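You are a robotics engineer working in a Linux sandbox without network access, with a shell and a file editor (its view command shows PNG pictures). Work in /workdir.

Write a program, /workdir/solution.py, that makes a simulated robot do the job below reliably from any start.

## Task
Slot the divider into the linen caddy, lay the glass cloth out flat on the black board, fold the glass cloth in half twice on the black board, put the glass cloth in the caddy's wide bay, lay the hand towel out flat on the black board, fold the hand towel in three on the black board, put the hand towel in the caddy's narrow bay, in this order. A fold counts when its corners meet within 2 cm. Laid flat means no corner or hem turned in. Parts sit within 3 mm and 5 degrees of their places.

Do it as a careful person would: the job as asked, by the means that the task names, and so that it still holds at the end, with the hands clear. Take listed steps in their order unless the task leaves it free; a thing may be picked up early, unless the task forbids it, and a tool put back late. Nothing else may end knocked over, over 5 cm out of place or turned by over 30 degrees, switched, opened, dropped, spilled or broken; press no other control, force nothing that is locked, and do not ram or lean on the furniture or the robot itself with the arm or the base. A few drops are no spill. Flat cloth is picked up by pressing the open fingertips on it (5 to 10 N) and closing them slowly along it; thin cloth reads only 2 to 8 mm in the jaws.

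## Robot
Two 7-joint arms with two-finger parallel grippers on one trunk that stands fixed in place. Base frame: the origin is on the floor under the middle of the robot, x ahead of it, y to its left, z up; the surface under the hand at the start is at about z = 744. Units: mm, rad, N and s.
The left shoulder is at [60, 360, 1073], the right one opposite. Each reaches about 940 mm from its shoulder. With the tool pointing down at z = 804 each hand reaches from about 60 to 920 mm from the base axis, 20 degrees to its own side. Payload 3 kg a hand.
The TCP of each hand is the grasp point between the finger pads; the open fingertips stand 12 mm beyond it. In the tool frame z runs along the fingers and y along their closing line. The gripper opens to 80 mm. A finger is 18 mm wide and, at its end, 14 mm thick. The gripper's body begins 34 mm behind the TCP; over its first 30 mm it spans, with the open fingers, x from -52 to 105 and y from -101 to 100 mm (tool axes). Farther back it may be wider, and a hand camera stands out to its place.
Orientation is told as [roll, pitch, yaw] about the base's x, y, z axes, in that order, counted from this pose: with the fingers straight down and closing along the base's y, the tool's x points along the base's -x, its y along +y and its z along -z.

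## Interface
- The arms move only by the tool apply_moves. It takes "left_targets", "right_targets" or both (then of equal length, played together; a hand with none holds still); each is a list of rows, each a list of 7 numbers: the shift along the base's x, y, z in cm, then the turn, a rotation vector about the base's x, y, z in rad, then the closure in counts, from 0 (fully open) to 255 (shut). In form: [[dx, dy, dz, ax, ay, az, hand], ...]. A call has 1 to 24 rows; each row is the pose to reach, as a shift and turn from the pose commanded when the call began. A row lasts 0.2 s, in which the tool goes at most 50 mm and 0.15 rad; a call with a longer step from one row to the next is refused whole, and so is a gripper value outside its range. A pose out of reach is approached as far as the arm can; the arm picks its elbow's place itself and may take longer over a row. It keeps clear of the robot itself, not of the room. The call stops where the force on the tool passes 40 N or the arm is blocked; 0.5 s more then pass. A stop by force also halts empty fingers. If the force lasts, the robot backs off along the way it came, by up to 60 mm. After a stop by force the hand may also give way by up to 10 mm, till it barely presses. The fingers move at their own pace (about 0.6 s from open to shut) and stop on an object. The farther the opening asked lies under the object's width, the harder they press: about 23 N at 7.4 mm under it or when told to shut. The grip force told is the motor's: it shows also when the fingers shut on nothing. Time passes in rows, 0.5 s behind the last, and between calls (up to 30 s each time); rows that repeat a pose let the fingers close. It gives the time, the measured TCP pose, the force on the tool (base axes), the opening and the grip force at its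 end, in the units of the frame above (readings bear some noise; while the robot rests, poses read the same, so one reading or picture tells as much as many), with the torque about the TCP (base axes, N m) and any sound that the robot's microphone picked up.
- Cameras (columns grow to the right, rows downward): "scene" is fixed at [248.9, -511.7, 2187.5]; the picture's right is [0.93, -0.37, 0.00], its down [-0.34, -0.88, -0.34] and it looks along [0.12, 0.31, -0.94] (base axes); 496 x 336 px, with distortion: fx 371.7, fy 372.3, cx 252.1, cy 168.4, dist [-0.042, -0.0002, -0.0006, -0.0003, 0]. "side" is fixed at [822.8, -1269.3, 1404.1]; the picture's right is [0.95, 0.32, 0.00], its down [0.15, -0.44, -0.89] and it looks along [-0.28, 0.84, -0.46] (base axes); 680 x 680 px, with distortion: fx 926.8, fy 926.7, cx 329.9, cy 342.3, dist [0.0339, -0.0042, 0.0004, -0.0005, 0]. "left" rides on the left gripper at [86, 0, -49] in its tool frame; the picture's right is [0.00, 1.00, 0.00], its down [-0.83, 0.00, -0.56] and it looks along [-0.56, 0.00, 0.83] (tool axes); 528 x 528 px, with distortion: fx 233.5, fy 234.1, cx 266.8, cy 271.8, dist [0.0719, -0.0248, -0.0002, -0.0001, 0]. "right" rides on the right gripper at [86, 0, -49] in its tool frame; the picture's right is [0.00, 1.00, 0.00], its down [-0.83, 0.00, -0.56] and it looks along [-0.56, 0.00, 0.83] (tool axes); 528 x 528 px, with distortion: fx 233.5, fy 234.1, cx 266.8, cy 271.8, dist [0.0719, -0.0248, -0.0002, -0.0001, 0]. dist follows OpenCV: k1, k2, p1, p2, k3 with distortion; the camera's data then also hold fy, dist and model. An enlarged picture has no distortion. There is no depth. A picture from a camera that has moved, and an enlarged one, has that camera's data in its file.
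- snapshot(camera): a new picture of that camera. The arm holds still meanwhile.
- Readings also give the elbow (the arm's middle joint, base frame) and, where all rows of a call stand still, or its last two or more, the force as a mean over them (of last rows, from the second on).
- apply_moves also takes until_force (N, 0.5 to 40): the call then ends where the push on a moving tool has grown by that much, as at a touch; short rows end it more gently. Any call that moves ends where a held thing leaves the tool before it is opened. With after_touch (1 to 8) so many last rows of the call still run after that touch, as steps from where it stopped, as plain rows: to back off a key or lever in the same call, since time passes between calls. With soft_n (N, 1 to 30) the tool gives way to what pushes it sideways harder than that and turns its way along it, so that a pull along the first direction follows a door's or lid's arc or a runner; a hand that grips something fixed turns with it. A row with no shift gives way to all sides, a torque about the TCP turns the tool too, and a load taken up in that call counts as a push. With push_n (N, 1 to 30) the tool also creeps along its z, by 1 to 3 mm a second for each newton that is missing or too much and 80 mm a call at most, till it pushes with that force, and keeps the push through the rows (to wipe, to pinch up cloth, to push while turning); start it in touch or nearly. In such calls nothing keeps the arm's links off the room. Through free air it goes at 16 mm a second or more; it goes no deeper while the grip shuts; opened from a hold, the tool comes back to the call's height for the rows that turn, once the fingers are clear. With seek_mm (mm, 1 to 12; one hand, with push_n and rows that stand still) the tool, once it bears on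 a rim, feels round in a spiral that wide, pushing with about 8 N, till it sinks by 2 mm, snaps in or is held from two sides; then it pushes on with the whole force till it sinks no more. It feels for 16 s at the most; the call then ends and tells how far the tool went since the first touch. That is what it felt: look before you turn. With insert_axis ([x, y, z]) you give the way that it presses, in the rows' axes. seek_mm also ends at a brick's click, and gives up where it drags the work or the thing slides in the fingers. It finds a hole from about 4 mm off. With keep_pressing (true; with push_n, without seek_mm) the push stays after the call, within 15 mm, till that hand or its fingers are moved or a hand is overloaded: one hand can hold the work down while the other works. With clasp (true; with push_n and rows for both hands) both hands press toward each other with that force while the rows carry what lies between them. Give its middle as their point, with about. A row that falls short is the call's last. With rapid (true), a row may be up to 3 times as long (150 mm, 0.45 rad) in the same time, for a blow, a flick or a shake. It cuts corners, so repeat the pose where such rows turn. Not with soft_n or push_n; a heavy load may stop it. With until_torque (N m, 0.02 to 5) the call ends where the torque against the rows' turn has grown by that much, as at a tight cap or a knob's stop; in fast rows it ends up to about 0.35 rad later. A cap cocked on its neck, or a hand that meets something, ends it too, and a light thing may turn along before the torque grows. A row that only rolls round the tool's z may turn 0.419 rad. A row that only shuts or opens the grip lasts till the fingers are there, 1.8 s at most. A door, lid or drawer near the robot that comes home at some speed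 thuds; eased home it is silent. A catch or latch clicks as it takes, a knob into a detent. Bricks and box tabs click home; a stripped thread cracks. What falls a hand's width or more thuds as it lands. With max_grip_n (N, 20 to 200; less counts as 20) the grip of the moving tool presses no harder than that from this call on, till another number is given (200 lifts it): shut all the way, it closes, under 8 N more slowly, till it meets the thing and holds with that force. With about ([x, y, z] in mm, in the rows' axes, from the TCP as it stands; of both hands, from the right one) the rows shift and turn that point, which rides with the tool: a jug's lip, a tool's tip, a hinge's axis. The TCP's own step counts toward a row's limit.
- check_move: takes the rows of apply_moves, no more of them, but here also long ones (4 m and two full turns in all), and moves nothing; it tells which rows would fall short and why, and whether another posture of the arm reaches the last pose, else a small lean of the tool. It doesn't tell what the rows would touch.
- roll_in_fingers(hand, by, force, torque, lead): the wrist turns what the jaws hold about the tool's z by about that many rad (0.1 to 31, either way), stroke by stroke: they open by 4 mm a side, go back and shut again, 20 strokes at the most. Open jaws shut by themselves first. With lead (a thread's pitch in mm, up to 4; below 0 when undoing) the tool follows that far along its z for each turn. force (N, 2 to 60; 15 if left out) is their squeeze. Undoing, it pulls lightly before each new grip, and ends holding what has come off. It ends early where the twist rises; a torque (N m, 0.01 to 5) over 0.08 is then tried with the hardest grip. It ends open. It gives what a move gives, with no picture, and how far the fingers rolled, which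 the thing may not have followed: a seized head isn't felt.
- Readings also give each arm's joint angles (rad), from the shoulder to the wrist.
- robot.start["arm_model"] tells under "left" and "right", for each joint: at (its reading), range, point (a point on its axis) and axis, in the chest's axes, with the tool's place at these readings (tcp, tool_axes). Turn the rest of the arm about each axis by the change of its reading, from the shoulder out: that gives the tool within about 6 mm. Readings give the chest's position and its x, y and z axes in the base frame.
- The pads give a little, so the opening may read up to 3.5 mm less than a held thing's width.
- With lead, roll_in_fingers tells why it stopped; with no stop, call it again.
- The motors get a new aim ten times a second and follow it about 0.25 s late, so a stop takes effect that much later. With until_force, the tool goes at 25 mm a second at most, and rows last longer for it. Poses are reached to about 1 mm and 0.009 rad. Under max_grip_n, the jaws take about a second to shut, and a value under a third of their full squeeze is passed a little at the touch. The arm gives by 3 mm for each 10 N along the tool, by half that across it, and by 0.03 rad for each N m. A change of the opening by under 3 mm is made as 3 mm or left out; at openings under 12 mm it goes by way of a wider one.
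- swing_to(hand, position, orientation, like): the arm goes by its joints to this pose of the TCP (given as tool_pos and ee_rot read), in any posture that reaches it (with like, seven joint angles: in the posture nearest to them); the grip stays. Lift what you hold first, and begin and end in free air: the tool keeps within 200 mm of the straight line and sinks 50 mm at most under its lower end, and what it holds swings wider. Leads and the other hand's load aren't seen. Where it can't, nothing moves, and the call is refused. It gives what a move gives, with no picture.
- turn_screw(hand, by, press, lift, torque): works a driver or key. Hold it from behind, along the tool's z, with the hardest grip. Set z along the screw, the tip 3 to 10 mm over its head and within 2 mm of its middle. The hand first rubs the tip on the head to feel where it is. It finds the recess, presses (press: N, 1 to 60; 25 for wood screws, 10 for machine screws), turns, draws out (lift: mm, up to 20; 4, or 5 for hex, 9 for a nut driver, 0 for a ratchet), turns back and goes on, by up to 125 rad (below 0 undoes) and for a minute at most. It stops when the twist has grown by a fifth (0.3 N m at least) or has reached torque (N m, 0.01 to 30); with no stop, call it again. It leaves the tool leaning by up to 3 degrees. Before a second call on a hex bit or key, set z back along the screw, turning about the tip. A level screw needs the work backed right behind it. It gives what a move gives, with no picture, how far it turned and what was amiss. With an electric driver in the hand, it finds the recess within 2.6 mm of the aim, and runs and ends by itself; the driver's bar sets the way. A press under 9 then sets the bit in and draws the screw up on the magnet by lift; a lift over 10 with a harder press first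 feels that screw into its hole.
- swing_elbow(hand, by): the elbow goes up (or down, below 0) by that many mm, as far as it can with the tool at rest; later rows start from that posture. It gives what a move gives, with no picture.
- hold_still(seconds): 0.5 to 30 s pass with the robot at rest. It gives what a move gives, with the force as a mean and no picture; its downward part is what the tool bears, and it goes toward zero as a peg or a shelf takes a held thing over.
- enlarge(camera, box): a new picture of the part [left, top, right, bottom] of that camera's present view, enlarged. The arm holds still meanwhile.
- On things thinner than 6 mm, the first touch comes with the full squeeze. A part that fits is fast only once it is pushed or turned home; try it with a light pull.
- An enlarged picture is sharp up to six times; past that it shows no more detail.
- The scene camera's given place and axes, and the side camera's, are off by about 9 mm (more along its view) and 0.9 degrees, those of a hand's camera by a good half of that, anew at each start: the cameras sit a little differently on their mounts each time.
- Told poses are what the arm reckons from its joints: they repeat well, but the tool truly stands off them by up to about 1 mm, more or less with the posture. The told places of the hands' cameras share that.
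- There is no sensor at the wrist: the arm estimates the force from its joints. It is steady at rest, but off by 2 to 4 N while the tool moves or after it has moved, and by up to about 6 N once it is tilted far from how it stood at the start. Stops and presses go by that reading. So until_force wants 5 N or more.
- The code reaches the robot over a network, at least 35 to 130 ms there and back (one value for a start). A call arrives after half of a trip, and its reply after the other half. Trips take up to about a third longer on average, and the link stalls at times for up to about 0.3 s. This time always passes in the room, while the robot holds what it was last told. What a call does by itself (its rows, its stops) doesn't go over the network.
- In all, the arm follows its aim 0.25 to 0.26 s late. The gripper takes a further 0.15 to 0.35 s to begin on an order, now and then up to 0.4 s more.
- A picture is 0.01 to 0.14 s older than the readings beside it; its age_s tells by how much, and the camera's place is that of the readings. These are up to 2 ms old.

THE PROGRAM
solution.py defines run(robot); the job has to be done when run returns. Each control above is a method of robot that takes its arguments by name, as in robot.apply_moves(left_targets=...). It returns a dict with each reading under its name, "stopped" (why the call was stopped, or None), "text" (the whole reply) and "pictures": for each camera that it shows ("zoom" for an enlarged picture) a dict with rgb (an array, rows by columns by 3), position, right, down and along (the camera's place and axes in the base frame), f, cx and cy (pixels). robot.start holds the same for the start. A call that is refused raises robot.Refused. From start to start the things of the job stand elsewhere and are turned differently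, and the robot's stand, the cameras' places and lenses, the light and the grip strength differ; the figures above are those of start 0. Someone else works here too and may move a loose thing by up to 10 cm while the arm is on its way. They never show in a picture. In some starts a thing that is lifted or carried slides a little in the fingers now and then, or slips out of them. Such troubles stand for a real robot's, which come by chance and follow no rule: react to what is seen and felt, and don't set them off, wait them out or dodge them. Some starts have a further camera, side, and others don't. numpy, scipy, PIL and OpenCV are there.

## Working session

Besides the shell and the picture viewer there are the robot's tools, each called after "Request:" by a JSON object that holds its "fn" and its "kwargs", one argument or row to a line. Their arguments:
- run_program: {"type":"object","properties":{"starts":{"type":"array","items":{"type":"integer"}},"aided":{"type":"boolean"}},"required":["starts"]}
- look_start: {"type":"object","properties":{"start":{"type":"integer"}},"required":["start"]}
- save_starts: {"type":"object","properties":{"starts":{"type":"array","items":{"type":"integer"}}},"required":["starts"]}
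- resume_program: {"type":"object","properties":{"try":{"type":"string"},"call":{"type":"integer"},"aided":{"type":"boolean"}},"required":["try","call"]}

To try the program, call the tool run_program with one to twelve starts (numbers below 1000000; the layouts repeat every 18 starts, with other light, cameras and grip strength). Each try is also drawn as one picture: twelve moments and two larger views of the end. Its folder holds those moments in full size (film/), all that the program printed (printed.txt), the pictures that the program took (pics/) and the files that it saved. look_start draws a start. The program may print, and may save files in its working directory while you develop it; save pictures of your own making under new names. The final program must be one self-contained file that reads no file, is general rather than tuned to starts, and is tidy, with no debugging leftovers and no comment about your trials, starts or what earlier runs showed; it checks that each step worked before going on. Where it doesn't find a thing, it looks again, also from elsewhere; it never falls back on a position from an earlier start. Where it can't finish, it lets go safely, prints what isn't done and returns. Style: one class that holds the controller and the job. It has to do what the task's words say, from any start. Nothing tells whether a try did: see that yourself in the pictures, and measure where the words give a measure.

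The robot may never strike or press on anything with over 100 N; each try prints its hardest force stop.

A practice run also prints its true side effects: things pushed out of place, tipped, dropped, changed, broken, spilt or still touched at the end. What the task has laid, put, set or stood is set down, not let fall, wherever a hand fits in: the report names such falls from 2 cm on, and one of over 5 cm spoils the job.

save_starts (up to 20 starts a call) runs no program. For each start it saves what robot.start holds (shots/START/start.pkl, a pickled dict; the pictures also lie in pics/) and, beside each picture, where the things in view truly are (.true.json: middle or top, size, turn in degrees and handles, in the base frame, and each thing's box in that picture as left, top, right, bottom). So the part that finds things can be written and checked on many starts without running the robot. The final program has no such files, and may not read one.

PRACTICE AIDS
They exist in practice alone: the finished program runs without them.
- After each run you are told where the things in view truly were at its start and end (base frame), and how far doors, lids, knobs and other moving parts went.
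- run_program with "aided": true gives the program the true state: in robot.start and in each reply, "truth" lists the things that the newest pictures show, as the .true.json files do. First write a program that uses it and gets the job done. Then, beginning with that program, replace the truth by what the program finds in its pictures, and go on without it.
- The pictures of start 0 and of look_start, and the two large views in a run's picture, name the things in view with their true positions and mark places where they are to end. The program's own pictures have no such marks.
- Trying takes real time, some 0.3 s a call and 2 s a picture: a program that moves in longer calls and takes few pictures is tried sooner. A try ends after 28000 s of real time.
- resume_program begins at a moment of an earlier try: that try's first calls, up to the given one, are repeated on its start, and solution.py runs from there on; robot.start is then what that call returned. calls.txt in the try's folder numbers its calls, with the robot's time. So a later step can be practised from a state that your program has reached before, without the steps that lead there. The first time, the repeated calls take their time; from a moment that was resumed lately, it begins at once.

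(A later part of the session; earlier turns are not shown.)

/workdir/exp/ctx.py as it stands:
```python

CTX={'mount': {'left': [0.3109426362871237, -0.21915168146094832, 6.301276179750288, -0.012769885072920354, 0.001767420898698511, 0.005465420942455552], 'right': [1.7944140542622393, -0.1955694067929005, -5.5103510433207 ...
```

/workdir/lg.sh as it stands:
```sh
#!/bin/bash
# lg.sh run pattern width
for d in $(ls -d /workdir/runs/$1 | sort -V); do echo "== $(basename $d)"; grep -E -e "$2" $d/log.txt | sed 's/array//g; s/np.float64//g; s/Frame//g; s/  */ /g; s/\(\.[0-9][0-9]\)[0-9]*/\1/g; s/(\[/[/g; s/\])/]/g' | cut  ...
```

```bash
cd /workdir && cat src/b2_cloth.py src/f_spread.py
```

```text
def prism_mask(view, frame, low, high):
    """The pixels that a box with this footprint covers."""
    rim = np.vstack([points for _, _, points, _ in frame_sides(frame, 15.0, 0.0)])
    pixels = np.vstack([view.pixels(rim, z) for z in (low, high)])
    hull = cv2.convexHull(np.clip(pixels, -20000, 20000).round().astype(np.int32))
    return cv2.fillConvexPoly(np.zeros(view.size[::-1], np.uint8), hull, 1) > 0


def cloth_likeness(rgb, cloth):
    """For each pixel, above 0 where it has the cloth's colours; the table's green is taken to read 100."""
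    red, green, blue = np.moveaxis(rgb, -1, 0)
    if cloth is HAND_TOWEL:
        return (blue - np.maximum(red, green)) / (blue + 12) - 0.2
    scarlet = (red - green - 2 * np.abs(green - blue)) / (red + 12)
    pale = np.minimum((red + green) / 200 - 0.92, 3 * (0.24 - np.ptp(rgb, axis=-1) / (rgb.max(axis=-1) + 1)))
    pale = np.minimum(pale, 3 * (0.12 - greenness(rgb)))
    return np.maximum(np.maximum(scarlet - 0.25, pale), np.minimum(red / 100 - 0.9, scarlet))


def trace_edge(view, start, end, z, slack):
    """Follow the plainest edge that leads from within slack of one place to within slack of another.

    Returns its points, 3 mm apart, and for each whether an edge shows there.
    """
    along = unit(end - start)
    runs, offsets = np.arange(0, np.linalg.norm(end - start)), np.arange(-45.0, 46.0)
    grid = start + runs[:, None, None] * along + offsets[:, None] * normal_of(along)
    slope = np.abs(ndimage.gaussian_filter(np.log(view.colours(grid, z)[..., 2] + 8), (2.0, 1.0), order=(0, 1)))[::3]
    cost = -np.minimum(slope / 0.03, 1) - 0.3 * np.minimum(slope / 0.2, 1)
    cost[[0, -1]] += 1000 * (np.abs(offsets) > slack)
    total, steps = cost[0], []
    for row in cost[1:]:
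        options = np.stack([np.r_[np.inf, total[:-1]] + 0.12, total, np.r_[total[1:], np.inf] + 0.12])
        steps.append(options.argmin(axis=0) - 1)
        total = options.min(axis=0) + row
    path = [int(np.argmin(total))]
    for step in steps[::-1]:
        path.append(path[-1] + step[path[-1]])
    cells = np.arange(len(path)), path[::-1]
    return grid[::3][cells], slope[cells] > 0.018


class Outline:
    """The outline of a lying cloth, anticlockwise in steps of 1 mm."""

    def __init__(self, view, points, whole):
        area = cv2.contourArea(points.astype(np.float32), oriented=True)
        loop = np.vstack([points, points[:1]])[::1 if area > 0 else -1]
        run = np.concatenate([[0], np.cumsum(np.linalg.norm(np.diff(loop, axis=0), axis=1))])
        self.points = np.stack([np.interp(np.arange(0, run[-1]), run, loop[:, k]) for k in (0, 1)], -1)
        self.view, self.area, self.whole = view, abs(area), whole
        moments = cv2.moments(self.points.astype(np.float32))
        self.middle = np.array([moments["m10"], moments["m01"]]) / moments["m00"]

    @staticmethod
    def find(view, cloth, table, caddy):
        """The cloth's outline on the table, outside the caddy; None if the view doesn't show it."""
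        likeness = cloth_likeness(cv2.GaussianBlur(view.rgb, (0, 0), 0.7), cloth)
        allowed = prism_mask(view, table._replace(size=table.size - 10), TABLE_Z, TABLE_Z)
        allowed &= ~prism_mask(view, caddy._replace(size=caddy.size + 6), TABLE_Z, RIM_Z)
        height, width = allowed.shape
        last_row = min(view.centre[1] + view.last_row * view.focal[1], height)
        allowed[int(last_row):] = False
        likeness = cv2.resize(np.where(allowed, likeness, -0.3).astype(np.float32), None, fx=2, fy=2)
        mask = largest(opened(ndimage.binary_fill_holes(closed(opened(likeness > 0, 1), 3)), 2))
        if mask.sum() < 300:
            return None
        contour = max(cv2.findContours(mask.astype(np.uint8), cv2.RETR_EXTERNAL, cv2.CHAIN_APPROX_NONE)[0], key=len)
        pixels = ndimage.gaussian_filter1d(contour[:, 0] / 2 - 0.25, 1.5, axis=0, mode="wrap")
        whole = bool(np.all((pixels > 2) & (pixels < (width - 3, last_row - 3))))
        outline = Outline(view, view.on_level(pixels, BOARD_Z + cloth.layer), whole)
        return outline if outline.area > 5000 else None

    def edge(self, index, way, length):
        """The line that fits the outline on one side of a point: a point, its direction, the worst misfit."""
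        part = self.points[(index + way * np.arange(length // 5, length)) % len(self.points)]
        middle = part.mean(axis=0)
        along = np.linalg.svd(part - middle, full_matrices=False)[2][0]
        along = along * np.sign(along @ (part[-1] - part[0]))
        return middle, along, float(np.abs((part - middle) @ normal_of(along)).max())

    def wedge(self, index, length):
        """The wedge of two lines at a point: its apex, directions, angle and how far the outline falls short of it."""
        (first, one, rough_one), (second, two, rough_two) = self.edge(index, -1, length), self.edge(index, 1, length)
        angle = float(np.arccos(np.clip(one @ two, -1, 1)))
        if not 0.7 < angle < 2.3:
            return self.points[index], (one, two), angle, np.inf
        apex = first + one * np.linalg.solve(np.array([one, -two]).T, second - first)[0]
        return apex, (one, two), angle, max(np.linalg.norm(self.points - apex, axis=1).min(), 1.5 * rough_one, 1.5 * rough_two)

    def tips(self):
        """The outline's points; an open corner is sharp and square, between straight hems."""
        def bend(span):
            back, ahead = self.points - np.roll(self.points, span, 0), np.roll(self.points, -span, 0) - self.points
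            return wrap(np.arctan2(*ahead.T[::-1]) - np.arctan2(*back.T[::-1]))

        sharp = bend(6) + bend(14) + bend(30)
        tips = []
        for index in np.flatnonzero((sharp == ndimage.maximum_filter1d(sharp, 51, mode="wrap")) & (sharp > 1.8)):
            apex, edges, angle, blunt = self.wedge(index, 28)
            wide = [unit(self.points[(index + way * 50) % len(self.points)] - self.points[index]) for way in (-1, 1)]
            spread = float(np.arccos(np.clip(wide[0] @ wide[1], -1, 1)))
            square = float(np.exp(-((angle - np.pi / 2) / 0.3) ** 2 - ((spread - np.pi / 2) / 0.3) ** 2
                                  - (max(blunt - 1.8, 0) / 1.5) ** 2))
            tips.append(Tip(apex, edges, spread, square) if square > 0.4 else Tip(self.points[index], wide, spread, square))
        return tips

    def span(self, xy, way, reach=60):
        """From where to where the cloth extends along a line through a point in it, over a finger's width."""
        offsets = self.points - xy
        along = (offsets @ way)[(np.abs(offsets @ normal_of(way)) < 10) & (np.abs(offsets @ way) < reach)]
        if (along < 0).sum() < 16 or (along > 0).sum() < 16:
            return -reach, reach
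        return along.min(), along.max()

    def corners(self, yaw):
        """The four corners of a roughly oblong cloth, in the order of a Frame's, and how blunt the worst is."""
        frame = Frame.around(self.points, yaw)
        corners, worst = [], 0.0
        for way in Frame(np.zeros(2), frame.yaw, np.ones(2)).corners():
            index = int(np.argmax(self.points @ way))
            apex = self.wedge(index, 55)[0]
            blunt = np.linalg.norm(self.points - apex, axis=1).min()
            corners.append(apex if blunt < 25 else self.points[index])
            worst = max(worst, blunt)
        return np.array(corners), float(worst)

    def strays(self, corners):
        """How far the outline strays from the straight lines between corners."""
        ring = corners.astype(np.float32)
        return max(abs(cv2.pointPolygonTest(ring, (float(x), float(y)), True)) for x, y in self.points[::4])


def side_lengths(corners):
    return np.linalg.norm(np.roll(corners, -1, axis=0) - corners, axis=1)

    # ------------------------------------------------------------------ spreading

    def room(self, xy):
        """How far points are from the table's edge, the caddy and the other cloth."""
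        gaps = [25 - self.table.outside(xy), self.caddy.outside(xy)]
        return np.min(gaps + [self.heap.outside(xy)] if self.heap else gaps, axis=0)

    def strain(self, hand, xy):
        """How far points on the table lie outside the ring in which a hand works upright."""
        span = np.linalg.norm(xy - self.shoulder[hand][:2], axis=-1)
        return np.maximum(span - 760, 0) + np.maximum(350 - span, 0)

    def plan_place(self, depth, width, on_board, turn_liked=0.0):
        """Where to lay a sheet: its first side leads away from the robot, and each hand reaches its two corners."""
        ticks = np.arange(-200, 201, 5.0)
        middles = self.board.world(np.stack(np.meshgrid(ticks, ticks), -1).reshape(-1, 1, 2))
        best = None
        for turned in np.arange(-6, 13) * 0.05:
            sheet = Frame(np.zeros(2), self.board.yaw + turned, np.array([depth, width]))
            corners = middles + sheet.corners()
            grips = middles + sheet._replace(size=sheet.size - (2 * HEM_DEPTH, 2 * HEM_INSET)).corners()
            rim = np.concatenate([corners, (corners + np.roll(corners, 1, axis=1)) / 2], axis=1)
            overhang, room = self.board.outside(corners), self.room(rim)
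            strain = np.concatenate([self.strain("right", grips[:, :2]), self.strain("left", grips[:, 2:])], axis=1)
            cost = ((strain ** 2).sum(axis=1) / 80 + 0.3 * np.maximum(60 - room, 0).max(axis=1)
                    + 0.03 * np.linalg.norm(middles[:, 0] - self.board.middle, axis=1) + 30 * abs(turned - turn_liked))
            if on_board:
                cost += (0.02 * np.maximum(overhang + 35, 0) ** 2 + 10 * np.maximum(overhang + 12, 0)).sum(axis=1)
            else:
                cost += 0.001 * (np.maximum(overhang + 25, 0) ** 2).sum(axis=1) + np.maximum(45 - room, 0).sum(axis=1)
            if best is None or cost.min() < best[0]:
                best = cost.min(), sheet._replace(middle=middles[np.argmin(cost), 0])
        return best[1]

    def plan_trail(self, hand, length):
        """Where one hand starts and ends drawing the cloth out, so that each end comes to lie by one hand."""
        ticks = np.arange(-300, 301, 20.0)
        middles = self.board.world(np.stack(np.meshgrid(ticks, ticks), -1).reshape(-1, 1, 2))
        best = None
        for turned in np.arange(0, 8) * 0.1:
            way = SIDE[hand] * normal_of(heading(self.board.yaw + turned))
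            line = middles + np.linspace(-length / 2, length / 2, 7)[:, None] * way
            start = line[:, 0] - 70 * way
            cost = (self.strain(hand, line[:, -1]) + self.strain(OTHER[hand], line[:, 0])
                    + 3 * np.maximum(np.linalg.norm(start - self.shoulder[hand][:2], axis=1) - 840, 0)
                    + np.maximum(150 - self.room(line), 0).sum(axis=1) / 2 + np.maximum(50 - self.room(start), 0)
                    + 0.2 * np.linalg.norm(middles[:, 0] - self.board.middle, axis=1) + 20 * turned)
            k = np.argmin(cost)
            if best is None or cost[k] < best[0]:
                best = cost[k], start[k], line[k, -1]
        return best[1:]

    def set_down(self, hands, away=(0.0, 0.0)):
        """Lower what the hands still hold to the table, then let go."""
        if any(self.holds(h) and self.tcp(h)[2] > BOARD_Z + 60 for h in hands):
            self.move([{h: Pose(at_height(self.tcp(h), RIM_Z - 10)) for h in hands}], 35.0)
        self.let_go(hands, away)

    def trail(self, cloth, hand):
        """Lift the cloth by the tip that a hand holds and draw it out, so that a corner trails; returns where to."""
        length = np.hypot(cloth.long, cloth.short) - 30
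        start, end = self.plan_trail(hand, length)
        top, pose = BOARD_Z + length + 20, self.pose(hand)
        twist = np.clip(pose.yaw - self.bearing(hand, pose.at), -1.2, 1.2)
        points = [at_height(0.8 * pose.at[:2] + 0.2 * start, top - 100), at_height(start, top), at_height(start, top - 40),
                  at_height(end + 0.15 * (start - end), BOARD_Z + 70), at_height(end, BOARD_Z + 26)]
        self.move([{hand: Pose(at, self.bearing(hand, at) + twist)} for at in points], 42.0)
        self.set_down([hand], 15 * unit(end - start))
        return end + unit(start - end) * length / 2

    def draw_out(self, cloth, outline, tips, weights):
        """Pinch the likeliest corner with one hand and trail the cloth; returns the tips tried and where it lies."""
        options = [(weight * (0.4 + tip.square + 0.5 * (tip.angle < 1.3) + 0.003 * np.linalg.norm(tip.at - outline.middle))
                    * np.exp(-0.4 * cost - 0.03 * abs(poses[hand].yaw - self.bearing(hand, tip.at))
                             - 0.002 * self.strain(hand, self.board.middle)), hand, tip, nip, poses)
                   for tip, weight in zip(tips, weights) for nip in self.nips(outline, tip) for hand in HANDS
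                   for cost, poses in self.pinch_stances({hand: nip}, cloth.layer)]
        if not options:
            raise Trouble("no part of the %s can be pinched" % cloth.name)
        worth, hand, tip, nip, poses = max(options, key=lambda option: option[0])
        self.dbg("single", worth=worth, nips={hand: tuple(nip)})
        self.pinch({hand: nip}, poses, 10.0)
        self.move([self.shifted([hand], 100 * UP)])
        return [tip], self.trail(cloth, hand) if self.holds(hand) else None

    def plan_lift(self, poses, span, place):
        """The stages from two pinches to where the cloth hangs over a place's near side, and how awkward they are."""
        first = {h: fingertips(poses[h])[:2] for h in HANDS}
        centre, across = (first["left"] + first["right"]) / 2, angle_of(first["left"] - first["right"])
        swing = wrap(place.yaw + np.pi / 2 - across)
        goal = place.world((-place.size[0] / 2, 0))
        stages = []
        for t, rise in ((0.0, 0.25), (0.15, 0.65), (0.4, 0.9), (0.7, 1.0), (1.0, 1.0)):
            points, yaws = {}, {}
            for h in HANDS:
                xy = centre + t * (goal - centre) + SIDE[h] * span / 2 * heading(across + t * swing)
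                twist = SIDE[h] * (poses[h].yaw + t * swing - self.bearing(h, xy))
                yaws[h] = self.bearing(h, xy) + SIDE[h] * np.clip(twist, YAW_RANGE[0] + 0.03 + 0.2 * t, YAW_RANGE[1] - 0.03 - 0.2 * t)
                points[h] = at_height(xy, BOARD_Z + rise * (place.size[0] + 10))
            stages.append(self.stance(points, yaws))
            if stages[-1] is None:
                return None, np.inf
        return stages, 1.5 * max(abs(yaws[h] - poses[h].yaw - swing) for h in HANDS) + 0.3 * abs(swing)

    def plan_pair(self, cloth, outline, tips, place):
        """How to take two tips, one in each hand: awkwardness, nips, their poses and the stages up; or None."""
        choices = []
        for left, right in (tips, tips[::-1]):
            across = unit(left.at - right.at)
            if abs(wrap(angle_of(across) - 1.25)) < 1.7:
                choices += [({"left": a, "right": b}, across) for a in self.nips(outline, left, -across)
                            for b in self.nips(outline, right, across)]
        best = None
        for nips, across in sorted(choices, key=lambda choice: sum(nip.cost for nip in choice[0].values())):
            if best and sum(nip.cost for nip in nips.values()) > best[0] - 0.3:
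                break
            span = np.linalg.norm(nips["left"].at - nips["right"].at) - sum(
                0.4 * nip.opening * abs(nip.closing @ across) for nip in nips.values() if not nip.astride)
            for cost, poses in self.pinch_stances(nips, cloth.layer):
                stages, awkward = self.plan_lift(poses, span, place)
                if stages and (best is None or cost + awkward < best[0]):
                    best = cost + awkward, nips, poses, stages
        return best

    def pull_taut(self, limit):
        """Part the hands until the cloth between them pulls; returns how far apart they may then stay."""
        across = fingertips(self.pose("left")) - fingertips(self.pose("right"))
        gain = (limit - np.linalg.norm(across)) / 2
        if gain < 3:
            return float(np.linalg.norm(across))
        stopped = self.move([{h: Pose(self.tcp(h) + SIDE[h] * gain * unit(across)) for h in HANDS}],
                            max(3.5, gain / 23.5), until_force=5.0)
        span = np.linalg.norm(fingertips(self.pose("left")) - fingertips(self.pose("right")))
        self.log("taut", limit, span, [(self.force(h), self.width(h)) for h in HANDS])
        return float(span - 12 * bool(stopped))

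    def lay(self, place, span, lip):
        """Lay the cloth that hangs between the hands on a place, drawing it away from the robot."""
        depth, end = place.size[0] - 35, place.size[0] / 2 - lip
        start = end - depth - LAY_DRAG
        profile = [(start, depth + 30), (start + 30, depth), (end - 70, 55), (end, 12)]
        yaws = {h: self.pose(h).yaw for h in HANDS}
        stages = []
        for x, z in profile:
            points = {h: at_height(place.world((x, SIDE[h] * span / 2)), BOARD_Z + z) for h in HANDS}
            bearings = {h: self.bearing(h, points[h]) for h in HANDS}
            stages.append(self.stance(points, {h: bearings[h] + SIDE[h] * np.clip(
                SIDE[h] * (yaws[h] - bearings[h]), YAW_RANGE[0] + 0.03, YAW_RANGE[1] - 0.03) for h in HANDS}))
        self.log("lay", place, [s is not None for s in stages])
        if any(stages):
            self.move([stage for stage in stages if stage], 36.0)
        self.set_down(HANDS, 12 * place.axes[0])

    def hang_out(self, cloth, tips, length, place, plan):
        """Lift the cloth by two tips at most length apart, pull it taut and lay it down; returns where, or None."""
        _, nips, poses, stages = plan
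        self.pinch(nips, poses, 4.0 if min(tip.square for tip in tips) > 0.4 else 8.0)
        self.move([self.shifted(HANDS, 30 * UP)])
        if not all(map(self.holds, HANDS)):
            self.move([self.shifted(HANDS, -22 * UP)])
            self.let_go(HANDS)
            return None
        across = unit(nips["left"].at - nips["right"].at)
        lost = np.linalg.norm(tips[0].at - tips[1].at) - np.linalg.norm(nips["left"].at - nips["right"].at)
        lost += sum(0.4 * nip.opening * abs(nip.closing @ across) for nip in nips.values() if not nip.astride)
        if not self.move(stages):
            span = self.pull_taut(length - lost - 4)
            self.dbg("taut")
            if all(map(self.holds, HANDS)):
                self.shake(place, tips)
                turns_over = normal_of(across) @ (tips[0].edges[0] + tips[0].edges[1]) < 0
                self.lay(place, span, FOLD_LIP if turns_over else HEM_DEPTH)
                return place.middle
        self.set_down(HANDS)
        return (self.tcp("left") + self.tcp("right"))[:2] / 2

    def shake(self, place, tips):
        if min(tip.square for tip in tips) < 0.4:
            way = at_height(place.axes[0], 0.0)
            self.move([self.shifted(HANDS, k * way) for k in (60, 0, 60, 0, 0, 0, 0)], 100.0)
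            self.dbg("shaken")

    def flat_corners(self, cloth, outline):
        """The cloth's corners if it lies flat with all its corners and hems out, else None."""
        corners, blunt = outline.corners(self.board.yaw)
        sides = side_lengths(corners)
        errors = sides - np.roll([cloth.long, cloth.short] * 2, int(sides[0] < sides[1]))
        skew = np.linalg.norm(corners[0] - corners[2]) - np.linalg.norm(corners[1] - corners[3])
        self.log("flat?", errors, skew, blunt, outline.strays(corners), outline.area / cloth.long / cloth.short, self.board.outside(outline.points).max())
        if (np.abs(errors).max() < 18 and abs(skew) < 20 and blunt < 7 and outline.strays(corners) < 18
                and outline.area > 0.95 * cloth.long * cloth.short):
            return corners
        return None

    def likely_hems(self, cloth, outline, tips, weights):
        """Pairs of tips that a whole, uncovered hem seems to join: (likelihood, the two tips, the hem's length)."""
        def corner_like(tip):
            return max(tip.square, 0.65 if tip.angle < 1.4 else 0.35 if tip.angle < 1.8 else 0.05)

        for (one, weight_one), (two, weight_two) in combinations(zip(tips, weights), 2):
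            for length in (cloth.short, cloth.long):
                error = np.linalg.norm(one.at - two.at) - length
                odds = corner_like(one) * corner_like(two) * np.exp(-(error / (18 if error > 0 else 28)) ** 2)
                if odds > 0.1:
                    shown = trace_edge(outline.view, one.at, two.at, BOARD_Z + cloth.layer, 8)[1]
                    yield odds * weight_one * weight_two * np.exp(-np.sum(~shown) / 6), (one, two), length

    def spread(self, cloth, near=None):
        """Lay a cloth out flat on the board, where it can be folded; returns the plan of the first fold.

        A heap is drawn out by one tip and then stretched between its two ends, which bares a hem. Hung by the
        corners of a bare hem, the cloth falls open; the last time, that is a short hem.
        """
        diagonal = np.hypot(cloth.long, cloth.short)
        shunned, trailed, most_open, stalled = [], False, 0.0, 0
        for attempt in range(self.tries):
            outline = self.find_cloth(cloth, near)
            corners = self.flat_corners(cloth, outline)
            tips = outline.tips()
            self.dbg("look", outline=outline.points, tips=[(t.at, unit(t.edges[0] + t.edges[1]), t.square) for t in tips], cloth=cloth.name)
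            if corners is not None and self.board.outside(outline.points).max() < 0:
                plan = self.plan_first_fold(cloth, corners)
                if plan:
                    return plan
            stalled = 0 if outline.area > 1.05 * most_open or corners is not None else stalled + 1
            most_open = max(most_open, outline.area)
            weights = [np.prod([w for at, w in shunned if np.linalg.norm(tip.at - at) < 60]) for tip in tips]
            places = {cloth.short: (cloth.long, cloth.short, True), cloth.long: (cloth.short, cloth.long, False, 0.3),
                      diagonal: (cloth.short, diagonal - 30, False)}
            pairs = [(odds * (1.0 if length == cloth.short else 0.6), pair, length)
                     for odds, pair, length in self.likely_hems(cloth, outline, tips, weights) if odds > 0.15 and stalled < 3]
            if trailed and len(tips) > 1:
                ends = sorted(combinations(tips, 2), key=lambda p: -np.linalg.norm(p[0].at - p[1].at) - 25 * (p[0].square + p[1].square))
                pairs += [(odds, pair, diagonal) for odds, pair in zip((0.25, 0.15), ends)]
            best = None
            for odds, pair, length in sorted(pairs, key=lambda p: -p[0]):
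                if best is None or odds > best[0]:
                    place = self.plan_place(*places[length])
                    plan = self.plan_pair(cloth, outline, pair, place)
                    self.log("option", odds, [t.at for t in pair], length, plan and plan[0])
                    if plan and (best is None or odds * np.exp(-0.15 * plan[0]) > best[0]):
                        best = odds * np.exp(-0.15 * plan[0]), pair, length, place, plan
            if best:
                self.dbg("pair", worth=best[0], nips={h: tuple(n) for h, n in best[4][1].items()})
                tried, laid = best[1], self.hang_out(cloth, *best[1:])
            else:
                tried, laid = self.draw_out(cloth, outline, tips, weights)
            if laid is None:
                shunned += [(tip.at, 0.7) for tip in tried]
                near = outline.middle
            elif best:
                shunned, near, trailed = [(corner, 0.7) for corner in best[3].corners()[1:3]], laid, False
            else:
                shunned, near, trailed, most_open = [], laid, True, 0.0
        raise Trouble("the %s would not lie flat" % cloth.name)
```

```bash
cd /workdir && cat src/g_fold.py src/h_stow.py exp/e9.py exp/e11.py; cat off.py sub.py ov.py pv.py pk.py tx.py ctx.py
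```

```text
    # ------------------------------------------------------------------ folding

    def fold_descent(self, goals, way, rise, z, yaws):
        """The stages that bring the held corners down on their goals from over the fold."""
        return [self.stance({h: at_height(goals[h] - (FOLD_LIP + back * rise) * way, z + up * rise) for h in HANDS}, yaws)
                for back, up in ((0.95, 0.9), (0.35, 0.45), (0.0, 0.0))]

    def plan_fold(self, cloth, corners, side, short_of, layers, least_pull=0.0):
        """How to fold one side of a cloth over to short_of mm before the opposite side; None if it can't be done.

        Where reach calls for it, the lifted cloth is pulled back by some way before it is laid over.
        """
        ends = np.roll(corners, -side, axis=0)
        way = unit(ends[2] + ends[3] - ends[0] - ends[1])
        length = (ends[2] + ends[3] - ends[0] - ends[1]) @ way / 2
        rise = (length - short_of) / 2 - FOLD_LIP
        z = BOARD_Z + 2 * layers * cloth.layer + 12
        best = None
        for order in ((0, 1), (1, 0)):
            moving, fixed = ({h: ends[k if held else 3 - k] for h, k in zip(HANDS, order)} for held in (True, False))
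            across = unit(moving["left"] - moving["right"])
            if abs(wrap(angle_of(across) - 1.25)) > 1.7:
                continue
            nips = {h: Nip(moving[h] - SIDE[h] * (HEM_INSET + 8 * (layers - 1)) * across + (HEM_DEPTH + 3 * (layers - 1))
                           * unit(fixed[h] - moving[h]), way, HEM_OPENING) for h in HANDS}
            aside = {h: (nips[h].at - moving[h]) @ normal_of(way) * normal_of(way) for h in HANDS}
            for cost, poses in self.pinch_stances(nips, layers * cloth.layer):
                yaws = {h: poses[h].yaw for h in HANDS}
                cost += 0.1 * sum(SIDE[h] * heading(yaws[h]) @ across for h in HANDS)
                for pull in np.arange(least_pull, rise + FOLD_LIP, 25.0):
                    if best and cost + pull / 150 > best.cost:
                        break
                    far = {h: fixed[h] - (PINCH_DRAW + pull) * way for h in HANDS}
                    lifted = 0.45 * rise - pull if pull else 0.7 * rise
                    stages = [self.stance({h: at_height(nips[h].at + lifted * way, z + 0.85 * rise) for h in HANDS}, yaws)]
                    stages += self.fold_descent({h: far[h] - short_of * way + aside[h] for h in HANDS}, way, rise, z, yaws)
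                    if all(stages):
                        total = cost + pull / 150 + 2 * sum(np.linalg.norm(p.lean) for p in stages[-1].values())
                        if best is None or total < best.cost:
                            after = [at - back * way for at in far.values() for back in (0, (length + short_of) / 2)]
                            best = Fold(total, nips, poses, stages, far, way, Frame.around(after, angle_of(way)))
        return best

    def plan_second_fold(self, cloth, corners):
        """The best second fold; the corners are those of a Frame whose first side runs the way of the first fold."""
        sides, layers = ((0, 2), 2) if cloth is GLASS_CLOTH else ((1,), 1)
        plans = [self.plan_fold(cloth, corners, side, 0.0, layers) for side in sides]
        return min(filter(None, plans), key=lambda plan: plan.cost, default=None)

    def plan_first_fold(self, cloth, corners):
        """The best fold across a flat cloth's length that a second one can follow; None if there is none."""
        short_of = 0.0 if cloth is GLASS_CLOTH else cloth.long / 3 + 5
        options = []
        for side, pull in product(np.argsort(side_lengths(corners))[:2], (0.0, 50.0, 100.0, 150.0)):
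            first = self.plan_fold(cloth, corners, side, short_of, 1, pull)
            second = first and self.plan_second_fold(cloth, first.after.corners())
            self.log("first fold?", side, pull, first and first.cost, second and second.cost)
            if second:
                options.append((first.cost + second.cost, first))
        return min(options, key=lambda option: option[0])[1] if options else None

    def corner_shift(self, hand, cloth, expected):
        """How far from where it is expected a hand's camera sees a corner of the cloth; None if it sees none."""
        view = self.picture(hand)
        outline = Outline.find(view, cloth, self.table, self.caddy)
        if outline is None:
            return None
        shifts = [tip.at - expected for tip in outline.tips() if 1.1 < tip.angle < 2.0
                  and view.shows(tip.at + 12 * np.array([heading(a) for a in range(6)]), BOARD_Z).all()]
        return min((s for s in shifts if np.linalg.norm(s) < 45), key=np.linalg.norm, default=None)

    def fold(self, cloth, plan):
        """Carry two corners over; from the top of their way, look again where they are to go."""
        self.pinch(plan.nips, plan.poses, 4.0)
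        self.move([self.shifted(HANDS, at_height(8 * plan.way, 25))])
        self.dbg("fold lifted", widths=[self.width(h) for h in HANDS])
        if not all(map(self.holds, HANDS)):
            self.move([self.shifted(HANDS, at_height(-8 * plan.way, -18))])
            self.let_go(HANDS)
            return
        self.move(plan.stages[:2], 25.0)
        shifts = {h: self.corner_shift(h, cloth, plan.far[h]) for h in HANDS}
        self.dbg("fold top", shifts=shifts, far=plan.far)
        seen = [shift for shift in shifts.values() if shift is not None]
        shift = at_height(np.mean(seen, axis=0) if seen else np.zeros(2), 0.0)
        self.move([{h: pose._replace(at=pose.at + shift) for h, pose in stage.items()} for stage in plan.stages[2:]], 22.0)
        self.dbg("fold down", at=[fingertips(self.pose(h)) for h in HANDS])
        self.set_down(HANDS, 12 * plan.way)

    def folded(self, cloth, plan):
        """Make a fold and look at it; returns the outline and its corners."""
        self.log("leans", plan.way, [[np.linalg.norm(p.lean) for p in s.values()] for s in [plan.poses] + plan.stages])
        self.fold(cloth, plan)
        outline = self.find_cloth(cloth, plan.after.middle, 380.0)
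        corners, blunt = outline.corners(plan.after.yaw)
        self.dbg("look", outline=outline.points, cloth=cloth.name, sides=side_lengths(corners), blunt=blunt)
        return outline, corners

    # ------------------------------------------------------------------ stowing

    def bay(self, cloth):
        """The floor of the wide bay for the glass cloth, of the narrow one for the towel."""
        side = np.sign(self.slot) * (-1 if cloth is GLASS_CLOTH else 1)
        inner = CADDY_SIZE / 2 - CADDY_WALL
        near, far = self.slot + side * DIVIDER_SIZE[1] / 2, side * inner[1]
        return Frame(self.caddy.world((0, (near + far) / 2)), self.caddy.yaw, np.array([2 * inner[0], abs(far - near)]))

    def plan_carry(self, hand, packet, thickness, bay, depth=40.0, opening=50.0, skew=0.0):
        """How to take a folded cloth by one end and lay it along a bay: the nip, its poses and the stages."""
        tail = packet.size[0] - depth
        options = []
        for out, way in product((packet.axes[0], -packet.axes[0]), (bay.axes[0], -bay.axes[0])):
            nip = Nip(packet.middle + (tail - packet.size[0] / 2) * out, heading(angle_of(out) + skew), opening)
            foot = bay.middle - (packet.size[0] / 2 + 12) * way
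            path = [(nip.at - 0.45 * tail * out, BOARD_Z + 0.75 * tail, 0.0), (nip.at - 0.8 * tail * out, RIM_Z + tail + 25, 0.0),
                    (foot + 20 * way, RIM_Z + tail + 25, 1.0), (foot + 20 * way, CADDY_FLOOR_Z + tail - 10, 1.0),
                    (foot + (tail - 40) * way, CADDY_FLOOR_Z + 55, 1.0), (foot + tail * way, CADDY_FLOOR_Z + thickness + 4, 1.0)]
            for (cost, poses), laps in product(self.pinch_stances({hand: nip}, thickness), (-1, 0, 1)):
                swing = wrap(angle_of(way) - angle_of(out)) + 2 * np.pi * laps
                stages = [self.stance({hand: at_height(xy, z)}, {hand: poses[hand].yaw + share * swing}) for xy, z, share in path]
                if all(stages):
                    cost += 0.15 * abs(swing) + sum(np.linalg.norm(stage[hand].lean) for stage in stages + stages[-1:] * 3) / 2
                    options.append((cost, {hand: nip}, poses, stages, way))
        return min(options, key=lambda option: option[0], default=None)
VARS=[dict(depth=20,opening=60),dict(depth=42,opening=50),dict(depth=22,opening=66,skew=np.pi/2),dict(depth=30,opening=50)]
class Exp(Dev):
    sidepics=('fold top','fold down','taut','shaken','carry')
    def stow(s,c,o):
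        P=Frame.around(o.points);P=P.facing(P.yaw+np.pi/2*np.argmax(P.size));h='right'
        v=VARS[s.k%4];cost,nips,poses,st,way=s.plan_carry(h,P,c.layer*(4 if c is GLASS_CLOTH else 3),s.bay(c),**v)
        s.log('stow',v,cost,way,P)
        s.pinch(nips,poses,6.);s.move(st[:2],30.);s.dbg('carry',w=s.width(h));s.move(st[2:3],30.);s.move(st[3:],22.);s.dbg('carry',w=s.width(h));s.let_go([h],10*way)
        s.look(h,s.bay(c).middle,330);s.dbg('stowed')
    def main(s):
        s.find_workplace()
        s.fit_divider()
        for c in(GLASS_CLOTH,HAND_TOWEL):
            s.cur=c.name;s.heap=None
            o,C=s.folded(c,s.spread(c))
            o,C=s.folded(c,s.plan_second_fold(c,C))
            s.stow(c,o)
        s.travel({})
VAR=0
class Exp(Dev):
    def gr(s,ops,**k): s.apply({h:[(s.tcp(h)+s.sunk[h]*s.axes(h)[:,2],s.axes(h),g) for g in ops[h]] for h in ops},**k)
    def main(s):
        s.restore();c=GLASS_CLOTH;first=True
        for din,op,tilt in ((14,40,.04),(18,40,.04),(22,40,.04),(26,40,.04),(30,44,.04),(18,40,0),(26,40,0),(18,40,.15),(26,40,.15)):
            s.robot.hold_still(seconds=.5) if not s.T else 0
            T=s.own(c.name) if not first else np.array([[465.5,299.4,0],[0,0,0],[0,0,0],[440.2,-134.5,0]])
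            C=dict(left=T[0,:2],right=T[3,:2])
            e=unit(C['left']-C['right']);d=-normal_of(e);dd=dict(left=heading(angle_of(d)-.07),right=heading(angle_of(d)+.07))
            nips={h:Nip(C[h]-SIDE[h]*12*normal_of(dd[h])+(din-op/2)*dd[h],dd[h],float(op)) for h in HANDS}
            cost,poses=min(s.pinch_stances(nips,2.),key=lambda p:p[0]+sum(SIDE[h]*heading(p[1][h].yaw)@e for h in HANDS))
            poses={h:p._replace(lean=p.lean+lean_toward(tilt*dd[h]),at=p.at-at_height(12*tilt*dd[h],-27*tilt)) for h,p in poses.items()}
            R=lambda z:{h:p._replace(at=p.at+z*UP,opening=nips[h].opening) for h,p in poses.items()}
            if first:s.travel(R(70))
            first=False
            s.move([R(25),R(3)],30.)
            s.gr({h:[nips[h].opening]*4+[0.,0.] for h in nips},push_n=7.);w0=[s.width(h) for h in HANDS]
            t0={h:s.tcp(h)[:2] for h in HANDS};P=lambda x,z,op=None:{h:Pose(at_height(t0[h]+x*d,BOARD_Z+12+z),None,op) for h in HANDS}
            s.move([P(5,30)]);s.jaws();s.log('TRY',din,op,tilt,w0,[s.width(h) for h in HANDS])
            s.move([P(-12,8),P(-6,4),P(-6,4,60.),P(-6,60)]);s.robot.snapshot(camera='scene');s.log(s.own(c.name)[[0,3]].tolist())
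import glob,pickle,os,sys,time
import numpy as np,cv2
from mont import *
np.set_printoptions(precision=2,suppress=True,linewidth=200)
for f in sorted(glob.glob('/workdir/src/[a-y]*_*.py')): pass
_src=''.join(open(f).read() for f in sorted(glob.glob('/workdir/src/[a-y]*_*.py')))
open('/tmp/core_src.py','w').write(_src)
exec(compile(_src,'/tmp/core_src.py','exec'))
def load(f):
    d=pickle.load(open(f,'rb'));d['pic']['rgb']=np.ascontiguousarray(cv2.imdecode(d['pic']['rgb'],1)[:,:,::-1]);d['file']=f;return d
def loadrun(r): return [load(f) for f in sorted(glob.glob(r+'/p*.pkl'))]
def sub(f,a,b,n=1):
    s=open(f).read();assert a in s,(f,a);open(f,'w').write(s.replace(a,b) if n==0 else s.replace(a,b,n))
def rep(f,name,new):
    """replace a def (method or function) by name"""
    import re
    s=open(f).read();m=re.search(r'^( *)def %s\(.*?(?=^\1(?:def |@|# ---|class )|^(?:def|class|#) |\Z)'%name,s,re.S|re.M);assert m,(f,name)
    tail=re.search(r'\n*\Z',m.group(0)).group(0)
    open(f,'w').write(s[:m.start()]+(new.strip('\n')+tail if new.strip() else '')+s[m.end():])
from off import *
# ov.py out run [tags] : plan-view overlays of each look
def overlay(run,dfile,size=420,reach=300):
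    d=pickle.load(open(dfile,'rb'));n=d['n']
    fs=[f for f in sorted(glob.glob(run+'/p*.pkl')) if int(f[-8:-4])<=n]
    p=load(fs[-1]);cam=p['cam'];v=View(p['pic'],p['extra']['mount'].get(cam))
    mid=Frame.around(d['outline']).middle if d.get('outline') is not None else d['middle']
    step=2*reach/size
    pl=Plan(v,mid,reach,BOARD_Z+2,step)
    im=np.ascontiguousarray((pl.rgb*pl.seen[...,None])[::-1,::-1].astype(np.uint8))
    N=im.shape[0]
    P=lambda xy:(int(round(N-1-(xy[1]-pl.origin[1])/step)),int(round(N-1-(xy[0]-pl.origin[0])/step)))
    if d.get('outline') is not None:
        for q in d['outline'][::3]: cv2.circle(im,P(q),0,(0,255,0),-1)
    for at,inw,tr,*_ in d.get('tips',[]):
        cv2.line(im,P(at),P(at+20*inw),(255,255,0),1);cv2.putText(im,'%.1f'%tr,P(at-12*inw),0,.4,(255,255,0),1)
    if d.get('truth'):
        for i,c in enumerate(d['truth']['own_corners']):
            q=v.on_level(v.pixels(np.array(c[:2]),c[2]),BOARD_Z+2)
            cv2.circle(im,P(q),4,(255,0,255),1);cv2.putText(im,'ABCD'[i],P(q+(4,-4)),0,.45,(255,0,255),1)
    for f in glob.glob(run+'/d%04d_*.pkl'%n):
        e=pickle.load(open(f,'rb'))
        for h,ps in (e.get('nips') or {}).items():
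            c=ps[1]*ps[2]/2
            cv2.line(im,P(ps[0][:2]-c),P(ps[0][:2]+c),(0,255,255) if h=='left' else (255,128,0),2)
    return im
if __name__=='__main__':
    ims=[];lab=[]
    for run in ['runs/%s_start%s'%(sys.argv[3],k) for k in sys.argv[4:]]:
        for f in sorted(glob.glob(run+'/d*_look.pkl')):
            ims.append(overlay(run,f,int(sys.argv[2])));lab.append(run.split('start')[-1]+':'+f[-13:-9].lstrip('0'))
    save('view/a.png',montage(ims,int(sys.argv[1]),1,lab))
from off import *
# pv.py cols size cam(s) run [lo hi]: raw pictures
ims=[];lab=[]
S=int(sys.argv[2]);lo,hi=(int(sys.argv[5]),int(sys.argv[6])) if len(sys.argv)>5 else (0,9999)
for run in sorted(glob.glob('runs/'+sys.argv[4])):
    for f in sorted(glob.glob(run+'/p*.pkl')):
        if not lo<=int(f[-8:-4])<=hi:continue
        p=load(f)
        if p['cam'] not in sys.argv[3]:continue
        im=p['pic']['rgb'];im=np.clip(im*(110/im.mean()),0,255).astype(np.uint8)
        ims.append(cv2.resize(im,None,fx=S/max(im.shape),fy=S/max(im.shape),interpolation=cv2.INTER_AREA));lab.append(run.split('start')[-1]+':'+f[-8:-4].lstrip('0'))
save('view/a.png',montage(ims,int(sys.argv[1]),1,lab));print(len(ims))
from off import *
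# pk.py cols size run:n,n,n run:n ...
ims=[];lab=[];S=int(sys.argv[2])
for a in sys.argv[3:]:
    r,ns=a.split(':')
    for n in ns.split(','):
        fs=[f for f in sorted(glob.glob(glob.glob('runs/'+r+('' if 'start' in r else '_*'))[0]+'/p*.pkl')) if int(f[-8:-4])<=int(n)]
        im=load(fs[-1])['pic']['rgb'];im=(255*(im/255.)**.75).astype(np.uint8)
        ims.append(cv2.resize(im,None,fx=S/max(im.shape),fy=S/max(im.shape),interpolation=cv2.INTER_AREA));lab.append(r.replace('_start','/')+':'+n)
save('view/a.png',montage(ims,int(sys.argv[1]),1,lab))
# tx.py run lo hi : compact call list
import sys,re,glob
t=open(glob.glob('runs/'+sys.argv[1]+('' if 'start' in sys.argv[1] else '_*'))[0]+'/texts.txt').read()
for c in re.split(r'^# ',t,flags=re.M)[1:]:
    n=int(c.split()[0])
    if not int(sys.argv[2])<=n<=int(sys.argv[3]) or 'apply' not in c[:30]:continue
    g=lambda k:(re.search(k+r': (.*)',c) or [0,'?'])[1]
    hd=c.split('\n')[0];o=re.findall(r"'(push_n|until_force|rapid|max_grip_n)': ([\w.]{1,4})",hd)
    print(n,g('time_s'),o or '',*['%s n%s g%s %s F%s w%s f%s'%(h[0],*re.search(h+r"_targets': \((\d+), .*?(\d+)\.0\]",hd).groups(),g(h+'_tool_pos'),g(h+'_force'),g(h+'_width'),g(h+'_finger_force')) for h in('left','right') if h+'_targets' in hd],'STOP' if 'stopped' in c else '')
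# ctx.py run call : calibration of an earlier run as a literal for resumed experiments
import sys,glob,pickle,numpy as np
fs=[f for f in sorted(glob.glob('runs/%s/p*.pkl'%sys.argv[1])) if int(f[-8:-4])<=int(sys.argv[2])]
e=pickle.load(open(fs[-1],'rb'))['extra']
def L(v):
    if isinstance(v,dict):return {k:L(x) for k,x in v.items()}
    if isinstance(v,tuple):return tuple(L(x) for x in v)
    return np.asarray(v).tolist() if v is not None else None
open('exp/ctx.py','w').write('\nCTX=%r\n'%L(e));print(list(e))
```

```bash
cd /workdir && python3 tx.py 012_start8 22 33; ./lg.sh '012_start8' . 170 | head -30; python3 tx.py 012_start2 38 52; ./lg.sh '012_start2' . 170 | head -30
```

```text
23 33.9  r n3 g128 [726.5, -735.1, 777.7] F[-0.5, 0.8, 1.6] w40.0 f0.1 
24 35.3  r n2 g255 [726.3, -734.6, 777.6] F[-0.7, 1.2, 1.1] w11.8 f33.9 
25 37.2  r n3 g255 [726.4, -734.3, 856.5] F[-0.1, 0.5, -0.6] w11.8 f34.1 
26 40.5  r n14 g255 [481.4, -734.4, 852.9] F[0.2, 1.0, -0.2] w11.8 f34.3 
28 43.9  r n13 g0 [726.4, -734.8, 872.1] F[-0.1, 0.6, 1.5] w79.7 f0.0 
29 48.4 [('until_force', '8.0')] r n20 g0 [726.8, -734.9, 772.4] F[-1.3, 0.6, 1.1] w79.7 f0.1 
30 50.4  r n2 g96 [726.7, -735.0, 772.3] F[-1.5, 0.6, 1.1] w50.3 f0.0 
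31 52.4 [('rapid', 'True')] l n7 g0 [353.5, 632.4, 1079.9] F[1.0, 0.3, -2.3] w80.0 f0.2 r n7 g0 [429.5, -757.0, 1065.0] F[1.2, 0.3, -0.6] w80.0 f0.1 
33 54.2 [('rapid', 'True')] r n3 g255 [477.8, -707.5, 869.8] F[-0.8, 0.8, 1.1] w0.0 f26.0 
== 012_start8
[16 22|31] calibrated (middle=[ 575.9, -323.3], yaw=(0.00), size=[522.7, 443. ]) 0.13 {'left': [1., 1., 1.], dtype=float32), 'right': [0.9, 1. , 1. ], dtype=float32), 'sc
[18 28|40] caddy (middle=[ 478.8, -756.9], yaw=(0.00), size=[306., 374.]) [[25, 25], [20, 20]]
[20 31|45] divider (middle=[ 726.8, -735.1], yaw=(1.52), size=[288., 12.]) [[3, 3], [17, 17]]
[22 32|49] close look [0. 2.2] [[0, 0], [8, 8]]
[24 35|53] gripped 11.8 33.9 [-0.7 1.2 1.1]
[27 40|67] hover look [10. 7.1] [[0, 16], [0, 9]]
[27 40|67] DBG hover {} [[503, 39, 741], [466, -34, 741], [548, 44, 741], [466, 146, 741]] 0.13
[32 52|84] caddy (middle=[ 478.2, -756.1], yaw=(0.00), size=[306., 374.]) [[25, 21], [20, 20]]
[35 59|92] pressed 787.6 [-0.3 0.4 1.1] [ 0. 49.]
[38 62|98] STOPPED stopped in row 3 (right hand): the force on the tool passed its limit at 47 N (the readings are from after the stop); the commanded pose is now the mea
[42 66|104] caddy (middle=[ 478.8, -756.6], yaw=(0.00), size=[306., 374.]) [[25, 20], [20, 20]]
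[45 73|113] pressed 790.6 [-0.6 0. 1.8] [ 0. 46.5]
[48 77|117] STOPPED stopped in row 3 (right hand): the force on the tool passed its limit at 40 N (the readings are from after the stop); the commanded pose is now the me
[52 81|125] caddy (middle=[ 479.3, -756.8], yaw=(0.00), size=[306., 374.]) [[25, 20], [20, 20]]
[55 88|133] pressed 788.1 [-1.3 0.7 0.7] [ 0. 45.5]
[58 91|138] STOPPED stopped in row 3 (right hand): the force on the tool passed its limit at 40 N (the readings are from after the stop); the commanded pose is now the me
[62 95|145] caddy (middle=[ 479.6, -756.5], yaw=(0.00), size=[306., 374.]) [[25, 21], [20, 20]]
[65 101|152] pressed 791.4 [-0.1 1.2 0.8] [ 0. 44.5]
[68 104|156] STOPPED stopped in row 3 (right hand): the force on the tool passed its limit at 40 N (the readings are from after the stop); the commanded pose is now the m
[72 108|164] caddy (middle=[ 478.6, -756.8], yaw=(0.00), size=[306., 374.]) [[25, 20], [20, 20]]
[75 115|173] pressed 790.3 [0.2 0.6 0.4] [ 0. 44.5]
[82 123|188] caddy (middle=[ 479.8, -757. ], yaw=(0.00), size=[306., 374.]) [[25, 21], [20, 20]]
[85 130|197] pressed 787.8 [0.2 1. 1.1] [-0. 41.5]
[88 133|201] STOPPED stopped in row 3 (right hand): the force on the tool passed its limit at 40 N (the readings are from after the stop); the commanded pose is now the m
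[92 137|210] caddy (middle=[ 479.7, -756.8], yaw=(0.00), size=[306., 374.]) [[25, 21], [20, 20]]
[95 144|219] pressed 790.3 [-0.4 0.2 1.7] [ 0. 41.]
[98 147|224] STOPPED stopped in row 3 (right hand): the force on the tool passed its limit at 40 N (the readings are from after the stop); the commanded pose is now the m
[102 151|231] caddy (middle=[ 479.8, -756.9], yaw=(0.00), size=[306., 374.]) [[25, 21], [20, 20]]
[105 157|240] pressed 784.8 [-1.5 -0.1 1.4] [ 0. 40.]
39 59.9 [('rapid', 'True')] r n3 g255 [431.7, -373.9, 869.7] F[-0.2, -1.0, 1.2] w0.0 f16.1 
40 62.8 [('until_force', '7.0')] r n12 g255 [432.4, -374.4, 813.0] F[0.1, -0.4, -0.1] w0.0 f16.6 
41 64.6 [('push_n', '9.0')] r n6 g255 [432.2, -374.2, 810.1] F[-2.1, -0.4, 9.2] w0.0 f16.5 
42 65.5  r n1 g255 [432.0, -375.1, 838.9] F[0.0, -0.3, 1.2] w0.0 f16.3 
43 66.7  r n1 g128 [431.9, -375.2, 838.7] F[0.6, -1.0, 0.0] w40.0 f0.0 
44 67.8  r n3 g128 [431.4, -373.8, 784.5] F[-0.4, -0.6, 0.0] w40.0 f0.0 
45 69.2  r n2 g255 [431.8, -374.2, 784.4] F[-1.8, -0.6, -0.3] w11.9 f21.1 
46 70.3  r n3 g255 [431.9, -374.0, 857.7] F[0.6, 0.6, -0.5] w11.9 f20.9 
47 73.0  r n10 g0 [678.9, -408.9, 871.5] F[0.6, -1.8, -0.1] w79.9 f0.0 
48 77.6 [('until_force', '8.0')] r n20 g0 [680.4, -410.3, 775.5] F[0.0, -0.9, 4.8] w79.9 f0.2 
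49 79.7  r n2 g96 [680.0, -410.2, 775.0] F[0.8, -1.1, 5.1] w49.7 f0.0 
50 82.3 [('rapid', 'True')] l n6 g0 [353.1, 632.5, 1080.4] F[1.5, 2.2, -0.8] w79.9 f0.1 r n6 g0 [382.8, -403.3, 1063.5] F[-0.7, -0.3, 1.3] w79.9 f0.0 
52 84.8 [('rapid', 'True')] r n4 g255 [431.7, -541.1, 870.0] F[-0.4, -0.7, 1.5] w0.0 f17.2 
== 012_start2
[16 22|37] calibrated (middle=[525.7, 28. ], yaw=(0.00), size=[521. , 441.3]) 0.16 {'left': [1., 1., 1.], dtype=float32), 'right': [1., 1., 1.], dtype=float32), 'scene': 
[18 29|47] caddy (middle=[ 430.5, -404.8], yaw=(0.00), size=[306., 374.]) [[25, 25], [20, 20]]
[20 32|53] divider (middle=[ 710.1, -476.9], yaw=(2.01), size=[288., 12.]) [[0, 0], [12, 14]]
[22 35|60] divider (middle=[ 679.7, -411. ], yaw=(2.01), size=[288., 12.]) [[3, 2], [17, 19]]
[24 37|64] divider (middle=[ 679.3, -409.4], yaw=(2.01), size=[288., 12.]) [[2, 1], [18, 19]]
[26 40|69] close look [0. 0.4] [[0, 0], [8, 8]]
[28 42|73] gripped 11.9 21.3 [ 0.5 -1.1 -0.3]
[31 46|84] hover look [3.8 3. ] [[0, 16], [0, 8]]
[31 46|84] DBG hover {} [[464, 391, 746], [438, 306, 741], [524, 419, 741], [400, 519, 741]] 0.14
[35 54|102] lowered [ 431.6 -381.5 785.5] [-1.7 -1.1 6.4]
[38 58|109] caddy (middle=[ 431.9, -404.4], yaw=(-0.00), size=[306., 374.]) [[25, 25], [20, 20]]
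[41 65|117] pressed 798.1 [-2.1 -0.4 9.2] [-0. 30.]
[45 69|124] gripped 11.9 21.1 [-1.8 -0.6 -0.3]
[51 82|144] caddy (middle=[ 432.3, -396.6], yaw=(-0.00), size=[306., 374.]) [[25, 20], [20, 20]]
[54 90|154] pressed 785.6 [ 0.1 -0.4 -0.5] [ 0. -144.]
[57 93|158] STOPPED stopped in row 3 (right hand): the force on the tool passed its limit at 40 N (the readings are from after the stop); the commanded pose is now the me
[61 98|169] caddy (middle=[ 432.5, -406.2], yaw=(0.00), size=[306., 374.]) [[25, 20], [20, 20]]
[64 105|178] pressed 786.8 [ 1. -1. 0.7] [ -0. -144.]
[67 109|184] STOPPED stopped in row 3 (right hand): the force on the tool passed its limit at 40 N (the readings are from after the stop); the commanded pose is now the m
[71 113|192] caddy (middle=[ 432.7, -417.1], yaw=(0.00), size=[306., 374.]) [[25, 20], [20, 20]]
[74 120|201] pressed 782.6 [-0.2 -1.9 0.2] [ -0. -144.]
[77 123|206] STOPPED stopped in row 3 (right hand): the force on the tool passed its limit at 40 N (the readings are from after the stop); the commanded pose is now the m
[81 127|215] caddy (middle=[ 433. , -427.7], yaw=(0.00), size=[306., 374.]) [[25, 20], [20, 20]]
[84 134|224] pressed 785.9 [ 1.1 -1.5 1.1] [ -0. -144.]
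[87 137|228] STOPPED stopped in row 3 (right hand): the force on the tool passed its limit at 40 N (the readings are from after the stop); the commanded pose is now the m
[91 142|237] caddy (middle=[ 433.5, -439. ], yaw=(0.00), size=[306., 374.]) [[25, 20], [20, 20]]
[94 149|246] pressed 786.5 [ 1. -0.4 -0.1] [ 0. -144.]
[97 153|250] STOPPED stopped in row 3 (right hand): the force on the tool passed its limit at 42 N (the readings are from after the stop); the commanded pose is now the m
[101 158|260] caddy (middle=[ 434. , -449.4], yaw=(0.00), size=[306., 374.]) [[25, 20], [20, 20]]
```

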